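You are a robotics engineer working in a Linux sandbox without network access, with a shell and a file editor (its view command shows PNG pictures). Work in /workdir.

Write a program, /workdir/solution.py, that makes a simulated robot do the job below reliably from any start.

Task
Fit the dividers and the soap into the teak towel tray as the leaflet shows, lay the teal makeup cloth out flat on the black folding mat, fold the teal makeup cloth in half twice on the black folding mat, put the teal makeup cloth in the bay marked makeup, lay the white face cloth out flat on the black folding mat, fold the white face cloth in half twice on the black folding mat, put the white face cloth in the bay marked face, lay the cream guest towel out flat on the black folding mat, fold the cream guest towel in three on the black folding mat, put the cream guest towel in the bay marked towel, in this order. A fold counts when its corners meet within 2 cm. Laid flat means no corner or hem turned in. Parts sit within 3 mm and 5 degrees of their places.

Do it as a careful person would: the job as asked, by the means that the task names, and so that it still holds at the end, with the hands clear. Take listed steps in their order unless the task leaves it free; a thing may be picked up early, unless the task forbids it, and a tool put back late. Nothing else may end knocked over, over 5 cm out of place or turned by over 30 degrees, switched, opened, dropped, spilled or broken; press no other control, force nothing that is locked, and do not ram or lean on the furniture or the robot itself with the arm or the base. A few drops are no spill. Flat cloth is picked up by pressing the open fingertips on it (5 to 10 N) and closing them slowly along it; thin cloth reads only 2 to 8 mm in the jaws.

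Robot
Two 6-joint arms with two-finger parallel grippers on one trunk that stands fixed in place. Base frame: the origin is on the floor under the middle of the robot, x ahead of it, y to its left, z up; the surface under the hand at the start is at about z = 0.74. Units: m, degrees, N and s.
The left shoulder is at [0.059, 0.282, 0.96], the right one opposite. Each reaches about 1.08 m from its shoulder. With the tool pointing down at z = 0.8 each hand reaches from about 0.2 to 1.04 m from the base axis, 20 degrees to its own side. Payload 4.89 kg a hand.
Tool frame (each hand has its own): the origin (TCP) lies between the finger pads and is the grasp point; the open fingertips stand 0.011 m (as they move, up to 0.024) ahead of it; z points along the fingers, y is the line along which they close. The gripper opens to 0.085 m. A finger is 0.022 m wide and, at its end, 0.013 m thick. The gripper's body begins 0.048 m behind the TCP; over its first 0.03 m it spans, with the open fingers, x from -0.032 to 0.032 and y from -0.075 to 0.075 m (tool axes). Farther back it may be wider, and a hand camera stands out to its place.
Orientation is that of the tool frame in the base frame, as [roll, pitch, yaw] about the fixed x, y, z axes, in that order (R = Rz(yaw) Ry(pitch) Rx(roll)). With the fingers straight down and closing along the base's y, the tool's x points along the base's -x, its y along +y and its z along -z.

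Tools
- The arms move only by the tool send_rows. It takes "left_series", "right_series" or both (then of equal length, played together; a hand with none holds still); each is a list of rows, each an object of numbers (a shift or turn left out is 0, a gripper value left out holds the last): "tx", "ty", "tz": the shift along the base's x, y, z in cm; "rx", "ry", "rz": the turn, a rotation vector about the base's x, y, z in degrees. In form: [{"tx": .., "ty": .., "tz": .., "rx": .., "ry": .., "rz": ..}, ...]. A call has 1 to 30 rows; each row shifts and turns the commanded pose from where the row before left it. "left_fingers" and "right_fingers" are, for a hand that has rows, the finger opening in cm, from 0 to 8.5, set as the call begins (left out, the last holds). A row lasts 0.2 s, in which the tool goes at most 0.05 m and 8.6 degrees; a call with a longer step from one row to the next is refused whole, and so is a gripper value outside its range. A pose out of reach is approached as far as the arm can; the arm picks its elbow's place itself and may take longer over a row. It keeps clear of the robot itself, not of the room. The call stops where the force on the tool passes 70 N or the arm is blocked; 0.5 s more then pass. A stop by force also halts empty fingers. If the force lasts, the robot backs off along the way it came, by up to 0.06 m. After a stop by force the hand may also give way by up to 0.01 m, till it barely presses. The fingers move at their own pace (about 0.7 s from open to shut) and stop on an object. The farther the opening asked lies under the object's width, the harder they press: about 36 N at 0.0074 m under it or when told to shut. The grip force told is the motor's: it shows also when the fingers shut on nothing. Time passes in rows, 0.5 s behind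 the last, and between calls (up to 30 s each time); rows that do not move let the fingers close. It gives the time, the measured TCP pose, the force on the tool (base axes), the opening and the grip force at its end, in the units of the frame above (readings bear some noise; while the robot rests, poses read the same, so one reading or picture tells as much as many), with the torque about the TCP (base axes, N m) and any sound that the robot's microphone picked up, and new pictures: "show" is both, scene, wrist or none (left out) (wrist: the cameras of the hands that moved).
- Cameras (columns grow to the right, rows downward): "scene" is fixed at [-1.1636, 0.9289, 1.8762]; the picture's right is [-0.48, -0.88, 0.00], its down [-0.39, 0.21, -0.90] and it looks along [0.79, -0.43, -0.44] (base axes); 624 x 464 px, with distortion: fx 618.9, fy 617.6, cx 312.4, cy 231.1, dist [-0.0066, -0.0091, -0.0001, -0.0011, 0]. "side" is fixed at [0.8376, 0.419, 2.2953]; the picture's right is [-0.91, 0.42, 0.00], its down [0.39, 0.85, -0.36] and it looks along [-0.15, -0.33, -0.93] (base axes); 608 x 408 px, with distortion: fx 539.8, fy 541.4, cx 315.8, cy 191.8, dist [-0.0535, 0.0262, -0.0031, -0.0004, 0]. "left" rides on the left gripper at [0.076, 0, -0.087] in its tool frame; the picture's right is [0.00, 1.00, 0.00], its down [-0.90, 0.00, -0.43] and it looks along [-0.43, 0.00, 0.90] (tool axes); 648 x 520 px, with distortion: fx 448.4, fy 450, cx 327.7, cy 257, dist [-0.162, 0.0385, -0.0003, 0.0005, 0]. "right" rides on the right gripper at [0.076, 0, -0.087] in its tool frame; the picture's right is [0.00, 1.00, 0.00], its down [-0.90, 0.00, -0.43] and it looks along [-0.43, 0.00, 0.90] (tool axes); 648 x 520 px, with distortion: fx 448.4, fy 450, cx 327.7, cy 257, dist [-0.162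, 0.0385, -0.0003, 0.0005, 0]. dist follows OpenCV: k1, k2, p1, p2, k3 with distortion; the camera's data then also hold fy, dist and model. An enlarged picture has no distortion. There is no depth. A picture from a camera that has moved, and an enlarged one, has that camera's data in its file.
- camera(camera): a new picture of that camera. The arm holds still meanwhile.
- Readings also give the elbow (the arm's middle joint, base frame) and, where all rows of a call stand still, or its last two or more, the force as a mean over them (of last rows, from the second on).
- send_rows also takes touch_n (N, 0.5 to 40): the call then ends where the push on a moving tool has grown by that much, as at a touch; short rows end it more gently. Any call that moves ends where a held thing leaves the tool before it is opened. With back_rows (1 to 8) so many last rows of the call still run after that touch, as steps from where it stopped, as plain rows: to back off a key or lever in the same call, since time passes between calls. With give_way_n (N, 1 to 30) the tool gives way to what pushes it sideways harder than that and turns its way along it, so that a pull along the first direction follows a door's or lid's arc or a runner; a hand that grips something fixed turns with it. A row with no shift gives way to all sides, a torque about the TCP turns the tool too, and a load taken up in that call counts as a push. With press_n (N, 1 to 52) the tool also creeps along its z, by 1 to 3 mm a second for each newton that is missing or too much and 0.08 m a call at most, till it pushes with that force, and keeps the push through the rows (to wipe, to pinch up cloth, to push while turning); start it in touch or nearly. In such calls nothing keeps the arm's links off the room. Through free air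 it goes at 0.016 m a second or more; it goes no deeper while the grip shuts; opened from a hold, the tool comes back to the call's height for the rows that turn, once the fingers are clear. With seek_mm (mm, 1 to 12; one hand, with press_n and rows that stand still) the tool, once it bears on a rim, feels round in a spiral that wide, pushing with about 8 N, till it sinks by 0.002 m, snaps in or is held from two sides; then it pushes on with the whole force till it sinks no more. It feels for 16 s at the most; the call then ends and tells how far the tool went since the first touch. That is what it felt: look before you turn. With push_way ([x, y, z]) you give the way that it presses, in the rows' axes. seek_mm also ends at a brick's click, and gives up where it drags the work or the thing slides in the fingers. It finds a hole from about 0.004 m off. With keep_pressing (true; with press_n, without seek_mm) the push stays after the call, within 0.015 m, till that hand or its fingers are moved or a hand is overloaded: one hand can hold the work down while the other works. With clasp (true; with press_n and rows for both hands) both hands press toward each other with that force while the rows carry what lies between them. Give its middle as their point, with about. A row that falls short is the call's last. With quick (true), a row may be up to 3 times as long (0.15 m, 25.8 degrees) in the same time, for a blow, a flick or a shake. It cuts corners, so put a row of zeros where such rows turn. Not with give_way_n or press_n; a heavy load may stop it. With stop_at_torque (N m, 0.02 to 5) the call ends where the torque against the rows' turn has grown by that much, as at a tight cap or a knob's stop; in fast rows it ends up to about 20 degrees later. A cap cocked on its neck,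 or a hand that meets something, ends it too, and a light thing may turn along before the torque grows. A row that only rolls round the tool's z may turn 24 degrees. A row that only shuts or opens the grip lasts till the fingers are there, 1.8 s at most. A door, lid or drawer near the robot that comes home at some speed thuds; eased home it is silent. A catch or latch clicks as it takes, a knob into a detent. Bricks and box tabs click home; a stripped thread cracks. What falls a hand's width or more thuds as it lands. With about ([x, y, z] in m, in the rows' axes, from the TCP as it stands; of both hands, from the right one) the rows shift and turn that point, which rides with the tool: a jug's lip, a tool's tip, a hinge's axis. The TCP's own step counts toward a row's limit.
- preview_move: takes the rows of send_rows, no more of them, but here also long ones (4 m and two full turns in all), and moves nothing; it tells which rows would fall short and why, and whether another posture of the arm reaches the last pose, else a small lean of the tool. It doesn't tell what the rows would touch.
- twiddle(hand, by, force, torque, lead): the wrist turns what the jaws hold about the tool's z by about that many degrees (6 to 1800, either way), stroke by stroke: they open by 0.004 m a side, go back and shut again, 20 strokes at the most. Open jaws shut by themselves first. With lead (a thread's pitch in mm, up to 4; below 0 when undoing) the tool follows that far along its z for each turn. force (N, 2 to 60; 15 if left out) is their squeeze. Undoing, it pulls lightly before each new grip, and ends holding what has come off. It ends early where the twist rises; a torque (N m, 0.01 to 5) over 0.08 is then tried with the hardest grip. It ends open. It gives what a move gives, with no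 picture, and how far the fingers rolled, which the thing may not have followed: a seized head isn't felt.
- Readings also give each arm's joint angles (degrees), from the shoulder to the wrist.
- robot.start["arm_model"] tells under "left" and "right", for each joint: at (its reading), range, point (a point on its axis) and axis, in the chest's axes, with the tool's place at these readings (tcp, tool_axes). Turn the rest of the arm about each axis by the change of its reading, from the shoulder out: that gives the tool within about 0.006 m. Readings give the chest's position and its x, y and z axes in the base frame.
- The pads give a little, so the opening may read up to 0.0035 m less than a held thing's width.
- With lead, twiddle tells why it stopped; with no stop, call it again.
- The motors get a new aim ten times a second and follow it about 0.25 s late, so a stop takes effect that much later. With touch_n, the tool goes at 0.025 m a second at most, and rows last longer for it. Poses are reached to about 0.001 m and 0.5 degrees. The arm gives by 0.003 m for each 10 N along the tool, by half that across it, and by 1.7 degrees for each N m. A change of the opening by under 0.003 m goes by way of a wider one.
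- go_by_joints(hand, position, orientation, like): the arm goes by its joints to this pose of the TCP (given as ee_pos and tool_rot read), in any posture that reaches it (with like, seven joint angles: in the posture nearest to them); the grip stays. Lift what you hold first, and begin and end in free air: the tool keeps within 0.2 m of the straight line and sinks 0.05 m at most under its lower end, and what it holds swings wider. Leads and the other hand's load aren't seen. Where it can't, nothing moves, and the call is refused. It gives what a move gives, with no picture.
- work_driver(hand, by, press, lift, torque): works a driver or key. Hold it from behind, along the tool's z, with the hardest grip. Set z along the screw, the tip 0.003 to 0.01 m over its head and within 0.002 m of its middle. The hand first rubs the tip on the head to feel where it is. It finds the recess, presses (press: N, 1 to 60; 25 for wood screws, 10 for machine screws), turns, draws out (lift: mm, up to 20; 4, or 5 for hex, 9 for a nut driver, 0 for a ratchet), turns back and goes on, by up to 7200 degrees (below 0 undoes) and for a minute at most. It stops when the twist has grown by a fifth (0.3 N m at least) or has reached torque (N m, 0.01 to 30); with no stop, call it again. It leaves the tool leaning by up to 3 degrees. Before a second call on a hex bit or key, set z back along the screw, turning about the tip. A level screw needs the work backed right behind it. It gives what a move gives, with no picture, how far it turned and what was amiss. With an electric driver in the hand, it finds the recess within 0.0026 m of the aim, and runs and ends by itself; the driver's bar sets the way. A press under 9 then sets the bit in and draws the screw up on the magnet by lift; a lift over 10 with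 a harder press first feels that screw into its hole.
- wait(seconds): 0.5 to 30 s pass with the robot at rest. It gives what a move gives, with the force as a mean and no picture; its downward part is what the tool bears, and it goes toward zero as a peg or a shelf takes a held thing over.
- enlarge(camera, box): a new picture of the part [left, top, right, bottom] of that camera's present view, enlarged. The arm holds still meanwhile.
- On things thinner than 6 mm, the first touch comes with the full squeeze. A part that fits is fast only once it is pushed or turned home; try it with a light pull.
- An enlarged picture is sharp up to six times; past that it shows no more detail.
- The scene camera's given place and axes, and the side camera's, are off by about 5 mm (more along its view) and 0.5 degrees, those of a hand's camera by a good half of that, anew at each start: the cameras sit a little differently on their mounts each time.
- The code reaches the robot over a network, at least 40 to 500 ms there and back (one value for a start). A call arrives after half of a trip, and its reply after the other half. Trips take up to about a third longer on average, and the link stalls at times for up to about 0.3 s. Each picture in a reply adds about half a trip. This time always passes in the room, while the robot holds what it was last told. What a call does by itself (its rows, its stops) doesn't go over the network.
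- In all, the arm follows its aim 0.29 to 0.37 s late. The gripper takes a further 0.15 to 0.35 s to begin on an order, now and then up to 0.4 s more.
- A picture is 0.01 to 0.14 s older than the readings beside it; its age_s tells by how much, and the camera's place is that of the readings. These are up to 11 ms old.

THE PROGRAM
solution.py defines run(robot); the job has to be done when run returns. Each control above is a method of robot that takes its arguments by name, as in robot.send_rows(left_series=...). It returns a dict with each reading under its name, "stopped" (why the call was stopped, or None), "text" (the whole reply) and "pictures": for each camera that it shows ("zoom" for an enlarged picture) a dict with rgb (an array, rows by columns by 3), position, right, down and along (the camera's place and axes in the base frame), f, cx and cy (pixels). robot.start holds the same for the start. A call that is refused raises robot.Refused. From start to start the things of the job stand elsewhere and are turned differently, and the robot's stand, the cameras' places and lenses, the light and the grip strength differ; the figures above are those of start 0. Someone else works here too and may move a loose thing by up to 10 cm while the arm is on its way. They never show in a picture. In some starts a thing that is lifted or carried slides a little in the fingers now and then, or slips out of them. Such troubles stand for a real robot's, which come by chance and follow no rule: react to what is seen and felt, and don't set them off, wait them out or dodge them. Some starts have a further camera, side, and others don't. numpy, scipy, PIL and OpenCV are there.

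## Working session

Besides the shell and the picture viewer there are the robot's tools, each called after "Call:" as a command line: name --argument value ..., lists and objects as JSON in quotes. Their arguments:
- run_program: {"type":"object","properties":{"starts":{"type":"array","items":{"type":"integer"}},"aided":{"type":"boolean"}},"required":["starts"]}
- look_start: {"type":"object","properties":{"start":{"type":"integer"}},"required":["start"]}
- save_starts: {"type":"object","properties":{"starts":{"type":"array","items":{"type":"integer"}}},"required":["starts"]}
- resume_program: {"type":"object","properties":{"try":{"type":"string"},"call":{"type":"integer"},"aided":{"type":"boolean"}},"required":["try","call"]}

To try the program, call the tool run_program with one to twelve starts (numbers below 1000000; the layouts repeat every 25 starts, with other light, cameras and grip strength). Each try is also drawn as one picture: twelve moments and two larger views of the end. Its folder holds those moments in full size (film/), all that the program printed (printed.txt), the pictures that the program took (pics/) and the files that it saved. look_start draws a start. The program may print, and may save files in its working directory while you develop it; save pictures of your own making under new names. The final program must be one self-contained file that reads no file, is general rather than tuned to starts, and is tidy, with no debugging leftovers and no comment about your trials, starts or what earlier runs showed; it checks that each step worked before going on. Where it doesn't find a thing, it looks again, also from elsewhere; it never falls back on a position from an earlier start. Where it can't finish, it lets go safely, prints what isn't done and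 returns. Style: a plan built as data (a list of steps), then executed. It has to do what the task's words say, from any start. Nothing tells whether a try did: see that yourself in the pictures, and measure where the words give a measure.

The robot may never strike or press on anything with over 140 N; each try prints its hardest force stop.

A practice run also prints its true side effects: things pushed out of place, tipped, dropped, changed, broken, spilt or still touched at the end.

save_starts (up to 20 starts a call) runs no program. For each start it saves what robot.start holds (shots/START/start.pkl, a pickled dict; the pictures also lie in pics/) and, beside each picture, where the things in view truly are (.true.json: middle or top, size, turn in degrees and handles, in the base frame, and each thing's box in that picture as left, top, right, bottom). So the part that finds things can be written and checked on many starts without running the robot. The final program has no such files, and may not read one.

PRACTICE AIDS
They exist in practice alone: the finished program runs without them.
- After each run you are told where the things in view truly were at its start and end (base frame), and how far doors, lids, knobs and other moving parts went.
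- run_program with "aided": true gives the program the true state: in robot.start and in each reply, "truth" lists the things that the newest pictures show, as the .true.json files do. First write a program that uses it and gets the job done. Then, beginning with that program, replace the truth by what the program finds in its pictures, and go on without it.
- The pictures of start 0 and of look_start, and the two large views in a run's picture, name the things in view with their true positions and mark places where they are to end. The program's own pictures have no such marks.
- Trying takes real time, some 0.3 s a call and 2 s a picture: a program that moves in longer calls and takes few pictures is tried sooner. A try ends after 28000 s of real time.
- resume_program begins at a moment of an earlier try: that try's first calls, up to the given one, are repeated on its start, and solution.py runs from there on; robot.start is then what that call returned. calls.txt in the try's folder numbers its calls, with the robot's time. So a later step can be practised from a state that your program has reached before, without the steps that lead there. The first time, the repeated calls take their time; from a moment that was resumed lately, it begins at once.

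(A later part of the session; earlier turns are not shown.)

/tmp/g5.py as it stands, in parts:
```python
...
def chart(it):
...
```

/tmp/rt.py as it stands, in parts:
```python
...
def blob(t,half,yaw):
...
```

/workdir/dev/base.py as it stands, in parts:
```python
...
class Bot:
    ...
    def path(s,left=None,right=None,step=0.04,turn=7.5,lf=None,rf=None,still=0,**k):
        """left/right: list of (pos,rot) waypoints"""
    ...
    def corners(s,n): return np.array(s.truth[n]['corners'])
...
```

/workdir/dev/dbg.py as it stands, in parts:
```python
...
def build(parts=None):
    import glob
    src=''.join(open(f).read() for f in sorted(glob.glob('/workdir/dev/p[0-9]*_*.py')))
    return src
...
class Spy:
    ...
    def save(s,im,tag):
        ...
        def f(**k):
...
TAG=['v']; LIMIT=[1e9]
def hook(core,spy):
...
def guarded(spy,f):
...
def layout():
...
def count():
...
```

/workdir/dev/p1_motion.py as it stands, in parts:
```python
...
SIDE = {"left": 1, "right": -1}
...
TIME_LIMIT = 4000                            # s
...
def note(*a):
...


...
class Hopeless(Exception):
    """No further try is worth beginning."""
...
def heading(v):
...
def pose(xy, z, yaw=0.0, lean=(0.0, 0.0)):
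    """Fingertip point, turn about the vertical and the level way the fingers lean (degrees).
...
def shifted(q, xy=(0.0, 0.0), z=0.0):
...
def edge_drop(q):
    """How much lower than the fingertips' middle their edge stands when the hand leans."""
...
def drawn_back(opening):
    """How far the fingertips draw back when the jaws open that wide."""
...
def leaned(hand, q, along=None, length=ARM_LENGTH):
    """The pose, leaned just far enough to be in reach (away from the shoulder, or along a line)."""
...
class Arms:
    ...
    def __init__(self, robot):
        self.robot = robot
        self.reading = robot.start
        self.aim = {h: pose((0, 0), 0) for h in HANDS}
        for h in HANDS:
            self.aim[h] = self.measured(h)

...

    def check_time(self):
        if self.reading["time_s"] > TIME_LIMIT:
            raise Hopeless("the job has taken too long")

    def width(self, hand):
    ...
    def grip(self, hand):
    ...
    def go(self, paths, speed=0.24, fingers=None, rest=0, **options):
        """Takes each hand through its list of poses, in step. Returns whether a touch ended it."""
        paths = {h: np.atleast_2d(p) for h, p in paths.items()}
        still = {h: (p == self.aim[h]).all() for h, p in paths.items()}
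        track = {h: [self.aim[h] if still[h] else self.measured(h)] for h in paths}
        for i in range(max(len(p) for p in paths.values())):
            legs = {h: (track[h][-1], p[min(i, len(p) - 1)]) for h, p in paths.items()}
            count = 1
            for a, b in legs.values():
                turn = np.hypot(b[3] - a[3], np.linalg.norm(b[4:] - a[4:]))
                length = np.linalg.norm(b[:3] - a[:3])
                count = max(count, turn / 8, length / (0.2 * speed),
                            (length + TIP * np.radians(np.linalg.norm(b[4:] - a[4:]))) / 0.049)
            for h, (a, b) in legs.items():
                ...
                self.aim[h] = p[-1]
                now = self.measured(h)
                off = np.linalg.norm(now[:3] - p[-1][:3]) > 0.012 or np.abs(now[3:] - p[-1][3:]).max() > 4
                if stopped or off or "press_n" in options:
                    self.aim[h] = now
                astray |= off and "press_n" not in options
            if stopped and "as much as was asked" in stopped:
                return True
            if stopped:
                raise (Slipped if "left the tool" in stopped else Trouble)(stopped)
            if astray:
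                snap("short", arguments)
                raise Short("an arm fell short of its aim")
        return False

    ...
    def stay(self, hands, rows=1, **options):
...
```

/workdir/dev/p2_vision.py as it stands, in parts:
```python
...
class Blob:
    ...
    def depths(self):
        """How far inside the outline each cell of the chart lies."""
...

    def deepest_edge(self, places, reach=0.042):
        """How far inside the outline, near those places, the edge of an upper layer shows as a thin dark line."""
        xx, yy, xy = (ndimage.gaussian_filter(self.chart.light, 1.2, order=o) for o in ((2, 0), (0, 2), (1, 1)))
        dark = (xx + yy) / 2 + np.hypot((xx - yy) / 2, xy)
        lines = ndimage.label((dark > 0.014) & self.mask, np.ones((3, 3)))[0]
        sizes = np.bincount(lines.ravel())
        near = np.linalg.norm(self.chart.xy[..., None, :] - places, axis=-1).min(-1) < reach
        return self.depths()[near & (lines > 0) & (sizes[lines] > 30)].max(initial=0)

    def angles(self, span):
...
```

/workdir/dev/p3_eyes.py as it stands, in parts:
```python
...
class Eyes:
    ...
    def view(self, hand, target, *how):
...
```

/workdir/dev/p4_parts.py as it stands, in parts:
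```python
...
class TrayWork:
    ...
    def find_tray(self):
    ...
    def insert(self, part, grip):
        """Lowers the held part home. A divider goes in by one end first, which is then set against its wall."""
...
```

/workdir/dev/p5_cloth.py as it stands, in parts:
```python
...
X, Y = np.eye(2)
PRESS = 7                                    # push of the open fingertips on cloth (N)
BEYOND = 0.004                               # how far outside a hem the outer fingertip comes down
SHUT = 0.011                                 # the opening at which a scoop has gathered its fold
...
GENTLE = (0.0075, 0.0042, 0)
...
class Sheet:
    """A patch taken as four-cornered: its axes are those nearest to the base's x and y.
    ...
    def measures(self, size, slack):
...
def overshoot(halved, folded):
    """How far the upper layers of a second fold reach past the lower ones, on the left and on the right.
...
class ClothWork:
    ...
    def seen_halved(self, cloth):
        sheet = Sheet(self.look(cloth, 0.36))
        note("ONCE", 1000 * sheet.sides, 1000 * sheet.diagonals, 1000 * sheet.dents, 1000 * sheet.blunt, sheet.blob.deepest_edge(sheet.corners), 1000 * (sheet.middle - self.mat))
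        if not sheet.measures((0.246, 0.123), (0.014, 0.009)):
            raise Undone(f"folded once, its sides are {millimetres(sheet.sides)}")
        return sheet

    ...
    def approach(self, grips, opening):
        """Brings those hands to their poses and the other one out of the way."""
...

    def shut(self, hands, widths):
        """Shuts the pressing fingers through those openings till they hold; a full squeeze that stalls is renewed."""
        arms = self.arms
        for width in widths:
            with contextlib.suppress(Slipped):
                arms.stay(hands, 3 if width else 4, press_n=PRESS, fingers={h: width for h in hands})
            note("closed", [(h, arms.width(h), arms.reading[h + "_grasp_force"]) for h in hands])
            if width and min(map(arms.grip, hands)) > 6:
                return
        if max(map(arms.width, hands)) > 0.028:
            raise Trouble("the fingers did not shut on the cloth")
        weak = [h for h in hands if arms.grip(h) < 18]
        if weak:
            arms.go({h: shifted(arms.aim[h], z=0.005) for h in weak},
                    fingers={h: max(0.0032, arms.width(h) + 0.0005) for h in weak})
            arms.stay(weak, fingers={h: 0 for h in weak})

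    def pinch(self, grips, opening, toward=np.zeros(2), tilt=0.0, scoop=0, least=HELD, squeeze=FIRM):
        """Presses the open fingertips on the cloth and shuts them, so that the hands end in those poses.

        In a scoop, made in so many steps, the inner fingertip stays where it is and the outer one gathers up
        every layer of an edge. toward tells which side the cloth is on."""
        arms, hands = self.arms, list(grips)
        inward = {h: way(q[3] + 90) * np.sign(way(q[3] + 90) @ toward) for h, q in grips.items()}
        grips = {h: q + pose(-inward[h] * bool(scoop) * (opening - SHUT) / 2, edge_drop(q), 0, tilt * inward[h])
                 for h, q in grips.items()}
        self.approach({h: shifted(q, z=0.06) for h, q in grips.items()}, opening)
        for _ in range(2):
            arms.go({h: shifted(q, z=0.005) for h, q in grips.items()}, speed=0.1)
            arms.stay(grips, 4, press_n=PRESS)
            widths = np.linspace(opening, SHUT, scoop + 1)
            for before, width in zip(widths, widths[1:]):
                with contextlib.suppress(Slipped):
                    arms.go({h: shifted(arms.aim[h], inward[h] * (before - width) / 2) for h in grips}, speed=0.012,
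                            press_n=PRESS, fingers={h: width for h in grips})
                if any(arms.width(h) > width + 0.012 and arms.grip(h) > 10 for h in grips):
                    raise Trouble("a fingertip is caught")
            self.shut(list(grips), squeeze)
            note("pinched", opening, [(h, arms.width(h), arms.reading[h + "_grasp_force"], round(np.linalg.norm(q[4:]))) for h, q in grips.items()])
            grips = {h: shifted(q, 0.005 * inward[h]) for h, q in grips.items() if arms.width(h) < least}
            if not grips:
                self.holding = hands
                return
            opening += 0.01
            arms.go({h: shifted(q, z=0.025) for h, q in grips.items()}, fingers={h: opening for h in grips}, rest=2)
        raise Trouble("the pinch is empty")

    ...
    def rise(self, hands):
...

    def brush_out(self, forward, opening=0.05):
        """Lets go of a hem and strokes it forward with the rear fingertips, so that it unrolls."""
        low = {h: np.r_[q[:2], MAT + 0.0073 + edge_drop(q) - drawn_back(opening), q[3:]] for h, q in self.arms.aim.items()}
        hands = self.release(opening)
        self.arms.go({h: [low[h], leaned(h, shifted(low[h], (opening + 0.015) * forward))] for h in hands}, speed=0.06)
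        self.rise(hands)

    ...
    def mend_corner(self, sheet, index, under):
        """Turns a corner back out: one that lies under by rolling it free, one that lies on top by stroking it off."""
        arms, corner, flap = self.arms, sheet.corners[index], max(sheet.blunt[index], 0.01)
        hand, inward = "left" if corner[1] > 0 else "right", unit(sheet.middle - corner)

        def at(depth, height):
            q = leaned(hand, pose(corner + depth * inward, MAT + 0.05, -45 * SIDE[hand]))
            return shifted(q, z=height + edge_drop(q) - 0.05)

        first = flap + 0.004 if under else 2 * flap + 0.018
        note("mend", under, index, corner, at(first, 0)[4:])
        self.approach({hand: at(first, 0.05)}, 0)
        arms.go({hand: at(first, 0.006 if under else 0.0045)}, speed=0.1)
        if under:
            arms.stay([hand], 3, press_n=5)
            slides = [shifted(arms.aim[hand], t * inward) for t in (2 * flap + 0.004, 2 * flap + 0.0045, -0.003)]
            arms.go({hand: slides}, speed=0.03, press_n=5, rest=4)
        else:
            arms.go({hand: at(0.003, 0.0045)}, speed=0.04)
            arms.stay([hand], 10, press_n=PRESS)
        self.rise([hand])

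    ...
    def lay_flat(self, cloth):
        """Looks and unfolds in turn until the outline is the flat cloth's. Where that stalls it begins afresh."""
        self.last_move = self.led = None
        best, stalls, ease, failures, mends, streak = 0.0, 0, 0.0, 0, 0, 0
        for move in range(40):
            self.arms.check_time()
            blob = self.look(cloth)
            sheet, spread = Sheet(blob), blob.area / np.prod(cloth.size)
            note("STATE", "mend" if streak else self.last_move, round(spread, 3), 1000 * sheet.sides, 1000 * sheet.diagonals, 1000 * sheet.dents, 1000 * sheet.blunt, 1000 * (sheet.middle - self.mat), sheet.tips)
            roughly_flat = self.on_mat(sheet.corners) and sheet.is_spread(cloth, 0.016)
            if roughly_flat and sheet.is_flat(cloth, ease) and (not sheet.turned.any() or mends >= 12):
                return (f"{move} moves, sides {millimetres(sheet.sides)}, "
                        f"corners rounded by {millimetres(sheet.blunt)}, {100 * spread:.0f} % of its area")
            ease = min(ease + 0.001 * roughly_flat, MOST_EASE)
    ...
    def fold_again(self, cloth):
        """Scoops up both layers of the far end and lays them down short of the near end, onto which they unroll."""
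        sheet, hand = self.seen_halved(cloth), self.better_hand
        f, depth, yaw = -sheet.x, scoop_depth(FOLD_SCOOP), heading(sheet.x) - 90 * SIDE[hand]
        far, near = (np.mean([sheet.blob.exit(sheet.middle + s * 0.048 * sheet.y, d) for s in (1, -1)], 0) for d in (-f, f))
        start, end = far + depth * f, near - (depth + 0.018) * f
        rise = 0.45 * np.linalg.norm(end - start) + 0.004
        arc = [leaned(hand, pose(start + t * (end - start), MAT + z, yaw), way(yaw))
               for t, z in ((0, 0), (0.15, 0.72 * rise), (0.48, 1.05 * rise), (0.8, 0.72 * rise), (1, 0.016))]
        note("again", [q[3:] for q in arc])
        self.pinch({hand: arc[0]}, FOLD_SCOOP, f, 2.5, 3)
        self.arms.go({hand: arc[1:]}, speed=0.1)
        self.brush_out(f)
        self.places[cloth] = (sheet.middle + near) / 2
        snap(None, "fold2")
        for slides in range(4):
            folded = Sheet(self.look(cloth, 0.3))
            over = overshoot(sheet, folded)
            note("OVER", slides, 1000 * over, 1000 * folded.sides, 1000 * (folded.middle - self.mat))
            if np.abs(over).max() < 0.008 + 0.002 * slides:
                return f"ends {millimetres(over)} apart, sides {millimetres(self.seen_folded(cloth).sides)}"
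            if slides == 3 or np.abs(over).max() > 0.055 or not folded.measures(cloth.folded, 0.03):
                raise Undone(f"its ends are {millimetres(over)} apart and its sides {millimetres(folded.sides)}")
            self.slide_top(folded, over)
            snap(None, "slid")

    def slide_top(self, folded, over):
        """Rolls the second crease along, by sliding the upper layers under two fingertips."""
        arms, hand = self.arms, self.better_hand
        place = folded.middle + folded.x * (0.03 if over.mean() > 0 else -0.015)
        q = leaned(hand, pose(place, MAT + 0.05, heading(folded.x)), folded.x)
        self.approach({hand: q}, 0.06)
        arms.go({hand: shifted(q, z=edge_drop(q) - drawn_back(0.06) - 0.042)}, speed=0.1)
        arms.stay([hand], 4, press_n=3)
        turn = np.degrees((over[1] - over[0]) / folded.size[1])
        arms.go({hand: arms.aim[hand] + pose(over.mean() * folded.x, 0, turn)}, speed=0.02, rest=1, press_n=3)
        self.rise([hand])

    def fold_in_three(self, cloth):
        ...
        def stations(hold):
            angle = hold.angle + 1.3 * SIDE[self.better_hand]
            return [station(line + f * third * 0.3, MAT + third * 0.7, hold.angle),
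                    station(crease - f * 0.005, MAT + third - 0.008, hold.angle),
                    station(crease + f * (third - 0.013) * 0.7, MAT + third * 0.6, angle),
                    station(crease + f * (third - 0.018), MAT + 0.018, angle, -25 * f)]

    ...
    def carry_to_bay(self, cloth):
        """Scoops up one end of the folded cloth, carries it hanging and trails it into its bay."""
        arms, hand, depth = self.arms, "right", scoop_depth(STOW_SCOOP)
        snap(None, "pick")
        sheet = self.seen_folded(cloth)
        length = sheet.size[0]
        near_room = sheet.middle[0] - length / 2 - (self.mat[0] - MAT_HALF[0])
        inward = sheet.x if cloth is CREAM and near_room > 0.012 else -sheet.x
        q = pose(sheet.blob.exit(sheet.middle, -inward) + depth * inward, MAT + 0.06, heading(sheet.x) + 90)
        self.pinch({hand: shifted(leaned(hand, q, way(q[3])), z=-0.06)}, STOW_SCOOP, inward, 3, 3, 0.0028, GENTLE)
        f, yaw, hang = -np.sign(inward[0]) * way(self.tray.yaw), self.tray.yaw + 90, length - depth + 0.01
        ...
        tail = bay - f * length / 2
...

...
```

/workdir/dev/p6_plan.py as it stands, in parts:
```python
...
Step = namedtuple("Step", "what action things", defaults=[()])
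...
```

```bash
cd /workdir; cp dev/p5_cloth.py dev/old_p5i.txt; cp dev/p1_motion.py dev/old_p1i.txt; cat > /tmp/ed2.py <<'E'
import glob
def edit(f,pairs):
    s=open(f).read()
    for a,b in pairs:
        assert s.count(a)>=1,(f,a)
        s=s.replace(a,b)
    open(f,'w').write(s)
def core():
    open('/workdir/dev/core.py','w').write(''.join(open(f).read() for f in sorted(glob.glob('/workdir/dev/p[0-9]*_*.py'))))
E
cat > /tmp/e1.py <<'E'
import sys; sys.path.insert(0,'/tmp')
from ed2 import *
edit('/workdir/dev/p1_motion.py',[
('''        self.reading = robot.start
''','''        self.reading = robot.start
        self.force_stops = 0
'''),
('''    def check_time(self):
        if self.reading["time_s"] > TIME_LIMIT:
            raise Hopeless("the job has taken too long")
''','''    def check_limits(self):
        if self.reading["time_s"] > TIME_LIMIT:
            raise Hopeless("the job has taken too long")
        if self.force_stops >= 3:
            raise Hopeless("the arms keep being held fast")
'''),
('''        """Takes each hand through its list of poses, in step. Returns whether a touch ended it."""
''','''        """Takes each hand through its list of poses, in step. Returns whether a touch ended it.

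        Once a move has been stopped by force, all further ones are slow."""
        speed = min(speed, 0.08) if self.force_stops else speed
'''),
('''            if stopped:
                raise (Slipped''','''            if stopped:
                self.force_stops += "passed its limit" in stopped
                raise (Slipped'''),
])
edit('/workdir/dev/p6_plan.py',[('check_time','check_limits')])
edit('/workdir/dev/p2_vision.py',[
('''    def deepest_edge(self, places, reach=0.042):
        """How far inside the outline, near those places, the edge of an upper layer shows as a thin dark line."""
''','''    def deepest_edge(self, corners, reach=0.05):
        """How far inside the outline, straight in from those corners, an upper layer's edge shows as a thin dark line."""
'''),
('''        near = np.linalg.norm(self.chart.xy[..., None, :] - places, axis=-1).min(-1) < reach
        return self.depths()[near & (lines > 0) & (sizes[lines] > 30)].max(initial=0)
''','''        depths, distances = self.depths(), np.linalg.norm(self.chart.xy[..., None, :] - corners, axis=-1).min(-1)
        inward = distances < np.minimum(reach, np.sqrt(2) * depths + 0.003)
        return depths[inward & (lines > 0) & (sizes[lines] > 30)].max(initial=0)
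'''),
])
edit('/workdir/dev/p5_cloth.py',[
('check_time','check_limits'),
('''PRESS = 7                                    # push of the open fingertips on cloth (N)
''','''PRESS = 5.5                                  # push of the open fingertips on cloth (N)
SCOOP_PRESS = 7
FOLD_AIM, FOLD_HEIGHT, FOLD_STROKE, FOLD_TILT, SMOOTH = 0.0, 0.007, 0.065, 0, 0.0085
'''),
('''        if not sheet.measures((0.246, 0.123), (0.014, 0.009)):''','''        if not sheet.measures((0.246, 0.121), (0.014, 0.012)):'''),
('''    def shut(self, hands, widths):''','''    def shut(self, hands, widths, press):'''),
('''3 if width else 4, press_n=PRESS,''','''3 if width else 4, press_n=press,'''),
('''        weak = [h for h in hands if arms.grip(h) < 18]
        if weak:
            arms.go({h: shifted(arms.aim[h], z=0.005) for h in weak},
                    fingers={h: max(0.0032, arms.width(h) + 0.0005) for h in weak})
            arms.stay(weak, fingers={h: 0 for h in weak})
''','''        stalled = [h for h in hands if arms.grip(h) < 18 or (press == SCOOP_PRESS and arms.width(h) > 0.008)]
        if stalled:
            arms.go({h: shifted(arms.aim[h], z=0.005) for h in stalled},
                    fingers={h: max(0.0032, arms.width(h) + 0.0005) for h in stalled})
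            arms.stay(stalled, fingers={h: 0 for h in stalled})
'''),
('''        arms, hands = self.arms, list(grips)
''','''        arms, hands, press = self.arms, list(grips), SCOOP_PRESS if scoop else PRESS
'''),
('''            arms.stay(grips, 4, press_n=PRESS)''','''            arms.stay(grips, 4, press_n=press)'''),
('''                            press_n=PRESS, fingers''','''                            press_n=press, fingers'''),
('''self.shut(list(grips), squeeze)''','''self.shut(list(grips), squeeze, press)'''),
('''            arms.stay([hand], 10, press_n=PRESS)''','''            arms.stay([hand], 10, press_n=7)'''),
('''    def brush_out(self, forward, opening=0.05):''','''    def brush_out(self, forward, height=0.0073, stroke=0.065, tilt=0, opening=0.05):'''),
('''        low = {h: np.r_[q[:2], MAT + 0.0073 + edge_drop(q) - drawn_back(opening), q[3:]] for h, q in self.arms.aim.items()}
''','''        height += (opening / 2 + 0.01) * np.radians(tilt) - drawn_back(opening)
        low = {h: pose(q, MAT + height + edge_drop(q), q[3], q[4:] + tilt * forward) for h, q in self.arms.aim.items()}
'''),
('''(opening + 0.015) * forward))]''','''stroke * forward))]'''),
('''near - (depth + 0.018) * f''','''near - (depth + FOLD_AIM) * f'''),
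('''        self.brush_out(f)
''','''        self.brush_out(f, FOLD_HEIGHT, FOLD_STROKE, FOLD_TILT)
'''),
('''            if np.abs(over).max() < 0.008 + 0.002 * slides:
''','''            if np.abs(over).max() < 0.008 + 0.002 * slides:
                lag = folded.blob.deepest_edge(folded.corners[1:3])
                note("LAG", lag)
                if lag > 0.009:
                    self.smooth_top(folded)
                    snap(None, "smooth")
                    note("OVER", 9, 1000 * overshoot(sheet, Sheet(self.look(cloth, 0.3))), 1000 * (folded.middle - self.mat))
'''),
('''    def slide_top(self, folded, over):''','''    def smooth_top(self, folded):
        """Strokes both fingertips over the near end, which lays down a hem that stands up."""
        arms, hand, opening = self.arms, self.better_hand, 0.075
        q = leaned(hand, pose(folded.middle + 0.005 * folded.x, MAT + 0.05, heading(folded.x)), folded.x)
        self.approach({hand: q}, opening)
        low = shifted(q, z=edge_drop(q) - drawn_back(opening) - 0.05 + SMOOTH)
        arms.go({hand: [low, shifted(low, -0.09 * folded.x)]}, speed=0.06)
        self.rise([hand])

    def slide_top(self, folded, over):'''),
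('''(third - 0.013) * 0.7''','''(third - 0.015) * 0.7'''),
('''(third - 0.018), MAT''','''(third - 0.02), MAT'''),
('''3, 3, 0.0028, GENTLE)''','''3, 3, 0.0028)'''),
])
core()
E
python /tmp/e1.py; grep -n "check_time" dev/*.py; cat /tmp/fk4.py
cat > solution.py <<'E'
import sys,os; sys.path.insert(0,'/workdir/dev')
import core,dbg,numpy as np,traceback
STARTS=[30,33,35,37,38,41,42,43,45,46,47,48]
VAR=[dict(FOLD_AIM=0.0,FOLD_HEIGHT=0.007,FOLD_STROKE=0.065,FOLD_TILT=0,SMOOTH=0.0085),
     dict(FOLD_AIM=0.0,FOLD_HEIGHT=0.0073,FOLD_STROKE=0.1,FOLD_TILT=0,SMOOTH=0.0075),
     dict(FOLD_AIM=0.0,FOLD_HEIGHT=0.0087,FOLD_STROKE=0.1,FOLD_TILT=0,SMOOTH=0.0075),
     dict(FOLD_AIM=0.008,FOLD_HEIGHT=0.0078,FOLD_STROKE=0.105,FOLD_TILT=6,SMOOTH=0.0085)]
def run(robot):
    spy=dbg.Spy(robot); dbg.hook(core,spy); n=dbg.layout(); k=[STARTS.index(n) if n in STARTS else n]
    core.TIME_LIMIT=860; core.TRIES=99; S={}
    def say(*a): print(*[str(x)[:60] for x in a]) if 'Stop' in a[0] else 0; spy.say('P',*a)
    core.print=say
    def snap(tag,*args):
        if tag is None: dbg.TAG[0]=args[0]; return
        if tag=='begin': S['a'],S['e'],S['t'],S['c']=args; S['c'].dice=np.random.default_rng(n+100); return
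        if tag=='failed':
            if not isinstance(args[0],core.Trouble): spy.say('EXC',traceback.format_exc())
            return
        if os.environ.get('FAKE'): return
        e=S['e']
        if tag=='inspect':
            h=S['c'].better_hand
            try: spy.save(e.view(h,args[1]-(0.04,0),0.22,-60*core.SIDE[h],core.MAT,42).rgb,'inspect')
            except core.Trouble as x: spy.say('noinspect',x)
    core.snap=snap
    W=core.ClothWork; half,lay,again=W.fold_in_half,W.lay_flat,W.fold_again
    def fold(w,cloth): dbg.TAG[0]='flat'; return half(w,cloth)
    def second(w,cloth):
        v=VAR[k[0]%len(VAR)]; core.__dict__.update(v); spy.say('VAR',v); n0=spy.n
        try: return again(w,cloth)
        finally: k[0]+=spy.n-n0>6
    def flat(w,cloth): dbg.TAG[0]='heap'; spy.say('CLOTH',cloth.name); return lay(w,cloth)
    W.fold_in_half,W.lay_flat,W.fold_again=fold,flat,second
    init=core.Sheet.__init__
    def lenient(s,b): init(s,b); s.turned=s.turned&False
    core.Sheet.__init__=lenient
    W.seen_flat=lambda w,cloth: core.Sheet(S['blob'])
    look=W.look
    def lk(w,*a): S['blob']=look(w,*a); return S['blob']
    W.look=lk
    plan=core.make_plan
    def mk(e,t,c):
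        p=plan(e,t,c); cloth=core.WHITE if STARTS.index(n)%3==1 else core.TEAL
        def find(): t.find_tray()
        return p[:1]+[core.Step('tray',find)]+[core.Step(f'{i} {f.__name__}',lambda cl,i,f=f: f(cl),(cloth,i)) for i in range(9) for f in (c.lay_flat,c.fold_in_half,c.fold_again)]
    if n not in STARTS: STARTS.append(n)
    core.make_plan=mk
    dbg.guarded(spy,lambda: core.run(spy))
E
cp solution.py dev/driver025.txt; grep -n "def find_tray" -A28 dev/p4_parts.py
```

```text
import sys,os; sys.path[:0]=['/workdir/dev','/workdir']; os.environ['FAKE']='1'
import fake,solution,core,dbg,glob,numpy as np,truth,time
s=dbg.layout(); T=truth.things(s); m=np.array(T.get('black folding mat',{'top':[.545,.03]})['top'][:2])
def cal(e): e.mat=m
core.Eyes.calibrate=cal
def ft(t): t.tray=core.Box(m+(0.043,-0.38),0,core.TRAY_HALF,core.TABLE,core.TRAY_RIM)
core.TrayWork.find_tray=ft
core.TrayWork.fit=lambda t,p: t.find_tray()
core.Blob.deepest_edge=lambda b,*a:0.0
rng=np.random.default_rng(s); cnt={}
def bay(w,cloth):
    if cloth.name[0]=='w' and not cnt.get('redo'): cnt['redo']=1; cnt[cloth.name]=-2; raise core.Undone('test')
    w.stowed.append(cloth)
core.ClothWork.check_bay=bay
def look(w,cloth,distance=0.5):
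    k=cnt[cloth.name]=cnt.get(cloth.name,-1)+1
    t=w.mat; size=np.array(cloth.size); half=size/2; yaw=rng.normal(0,3); off=rng.normal(0,0.006,2); tag=dbg.TAG[0]; side=1 if m[1]<0.03 else -1
    if k==-1: t=w.tray.at(*cloth.bay); half=np.array([.06,.06])
    elif k==0: t=m+{'t':(-0.04,0.33),'w':(0.17,0.39),'c':(0.27,0.13)}[cloth.name[0]]; half=np.array([0.08,0.06])
    elif k==1: half=np.array([0.07,0.1]); yaw=rng.uniform(0,90)
    elif k==2: half=np.array([0.125,0.06]); off=w.lane(0.03,0.07)-m
    elif k in(3,4): half=half*0.93; off=w.lane(0.03,0.04)-m
    elif tag=='fold1': half=np.array([0.123,0.062]); off=w.lane(0.03,0.06)-m
    elif tag in("fold2","pick","fold3","slid"):
        half,off=(np.array([0.123,0.055]),np.array([0,side*0.108])) if cloth is core.CREAM else (np.array([0.062,0.062]),w.lane(0.03,0.06)-m-0.06*core.X)
    else: off=(w.lane(0.03,0.04)-m)*(0.3 if cloth is core.CREAM else 1); half=half-0.002; yaw/=2
    w.arms.travel({'left':core.lookout('left',t,distance),'right':w.eyes.parked('right')})
    c=core.Chart.__new__(core.Chart); c.cell=0.001; c.origin=t-(0.24,0.36); c.xy=c.origin+0.001*np.moveaxis(np.mgrid[:480,:720],0,-1); c.seen=np.ones((480,720),bool)
    b=c.blobs(c.box(t+off,half,yaw),0.004)[0]; w.places[cloth]=b.middle; return b
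core.ClothWork.look=look
r=fake.Fake(s); o=r.send_rows
def sr(**k):
    x=dict(o(**k),stopped=None)
    for h in core.HANDS:
        if k.get(h+'_fingers')==0: r.s[h+'_grip_width']=x[h+'_grip_width']=0.005
    return x
r.send_rows=sr
t0=time.time(); solution.run(r); L=open('log.txt').read(); print(s,m,'noroute',L.count('no route'),'t',r.s['time_s'],'cpu',round(time.time()-t0))
118:    def find_tray(self):
119-        target = self.eyes.mat + (0.04, -0.38) if self.tray is None else self.tray.middle
120-        for distance in (0.54, 0.6, 0.54, 0.6):
121-            view = self.eyes.view("right", target - (0.015, 0), distance, 0, TRAY_RIM)
122-            chart = Chart(view, target, (0.34, 0.36), TRAY_RIM, 0.003)
123-            wood = is_wood(chart)
124-            rim = [(wood, TRAY_HALF, TRAY_HALF - 0.009), (~wood, TRAY_HALF + 0.012, TRAY_HALF + 0.002)]
125-            score, middle, yaw = best_place(chart, rim, range(-21, 22, 2))
126-            tray = Box(middle, yaw, TRAY_HALF, TABLE, TRAY_RIM).fit([view], WOOD_ON_BLUE)
127-            note("tray", score, tray.middle, tray.yaw, tray.support)
128-            if score > 0.68 and tray.support > 0.55 and np.linalg.norm(tray.middle - target) < 0.03:
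129-                self.tray = tray
130-                return
131-            target = middle
132-        raise Trouble("the tray is not in sight")
133-
134-    def wall_gap(self, xy):
135-        return min(Box(self.tray.at(*middle), self.tray.yaw, half, 0, 0).distance(xy) for middle, half in WALLS)
136-
137-    def find(self, part):
138-        """Searches the table for the part, then measures it from close by."""
139-        areas = [self.tray.at(0.26, 0.03), self.eyes.mat + (0.2, -0.08), self.eyes.mat, self.tray.middle,
140-                 self.tray.at(0.2, -0.25), self.eyes.mat + (0.15, 0.3)]
141-        likeliest = self.places.get(part, self.tray.at(*part.first_look))
142-        for around in sorted(areas, key=lambda a: np.linalg.norm(a - likeliest)):
143-            hand = "right" if around[1] < 0.1 else "left"
144-            score, box = part.spot(self.eyes.view(hand, around, 0.52), around, self.tray)
145-            note("spot", part.name, score, box.middle, box.yaw)
146-            if score > 0.8:
```

```bash
cd /tmp/x_start1 && sed 's/^core.Blob.deepest_edge=.*/core.Blob.deepest_edge=lambda b,*a:0.012/' /tmp/fk4.py > /tmp/fk6.py && timeout 200 python /tmp/fk6.py; grep -E "^# (P|EXC|VAR|LAG|OVER)|Error" log.txt | cut -c1-170 | head -30
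```

```text
Stopping: the job has taken too long
1 [0.645 0.28 ] noroute 0 t 885.2 cpu 24
# P 0 s, done: find the mat and calibrate the hand cameras
# P 0 s, done: tray
# P 129 s, done: 0 flat (5 moves, sides 245, 245, 245, 245 mm, corners rounded by 1, 1, 1, 1 mm, 97 % of its area)
# P 152 s, done: 0 fold (sides 245, 123, 245, 123 mm)
# VAR {'FOLD_AIM': 0.0, 'FOLD_HEIGHT': 0.0073, 'FOLD_STROKE': 0.1, 'FOLD_TILT': 0, 'SMOOTH': 0.0075}
# OVER 0 [-25.91    8.181] [122.988 122.992 122.986 122.984] [-60. -30.]
# OVER 1 [-13.381  -0.856] [122.999 123.002 123.008 123.002] [-60.001 -30.001]
# OVER 2 [-21.875   6.164] [122.993 122.995 122.994 122.992] [-60. -30.]
# OVER 3 [-11.199  -3.233] [123.004 123.012 123.011 123.005] [-60.001 -30.   ]
# LAG 0.012
# OVER 9 [-274.691   12.846] [-60.001 -30.   ]
# P 214 s, failed: 0 second: folded, its sides are 245, 245, 245, 245 mm and its layers 12 mm apart
# P 219 s, done: 0 flat (0 moves, sides 245, 245, 245, 245 mm, corners rounded by 2, 2, 2, 2 mm, 97 % of its area)
# P 242 s, done: 0 fold (sides 245, 123, 245, 123 mm)
# VAR {'FOLD_AIM': 0.0, 'FOLD_HEIGHT': 0.0087, 'FOLD_STROKE': 0.1, 'FOLD_TILT': 0, 'SMOOTH': 0.0075}
# OVER 0 [-7.951 -6.366] [123.036 123.024 123.031 123.045] [-59.998 -29.999]
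# LAG 0.012
# OVER 9 [-266.571    8.791] [-59.998 -29.999]
# P 277 s, failed: 0 second: folded, its sides are 245, 245, 245, 245 mm and its layers 12 mm apart
# P 282 s, done: 0 flat (0 moves, sides 245, 245, 245, 245 mm, corners rounded by 1, 1, 1, 1 mm, 97 % of its area)
# P 305 s, done: 0 fold (sides 245, 123, 245, 123 mm)
# VAR {'FOLD_AIM': 0.008, 'FOLD_HEIGHT': 0.0078, 'FOLD_STROKE': 0.105, 'FOLD_TILT': 6, 'SMOOTH': 0.0085}
# OVER 0 [-4.191 -9.951] [123.    123.022 123.023 123.001] [-60.001 -30.001]
# OVER 1 [-7.165 -7.054] [123.014 123.    123.007 123.023] [-59.998 -29.999]
# LAG 0.012
# OVER 9 [-260.656 -236.772] [-59.998 -29.999]
# P 349 s, failed: 0 second: folded, its sides are 245, 245, 245, 245 mm and its layers 12 mm apart
# P 354 s, done: 0 flat (0 moves, sides 245, 245, 245, 245 mm, corners rounded by 1, 1, 1, 1 mm, 97 % of its area)
# P 377 s, done: 0 fold (sides 245, 123, 245, 123 mm)
# VAR {'FOLD_AIM': 0.0, 'FOLD_HEIGHT': 0.007, 'FOLD_STROKE': 0.065, 'FOLD_TILT': 0, 'SMOOTH': 0.0085}
```

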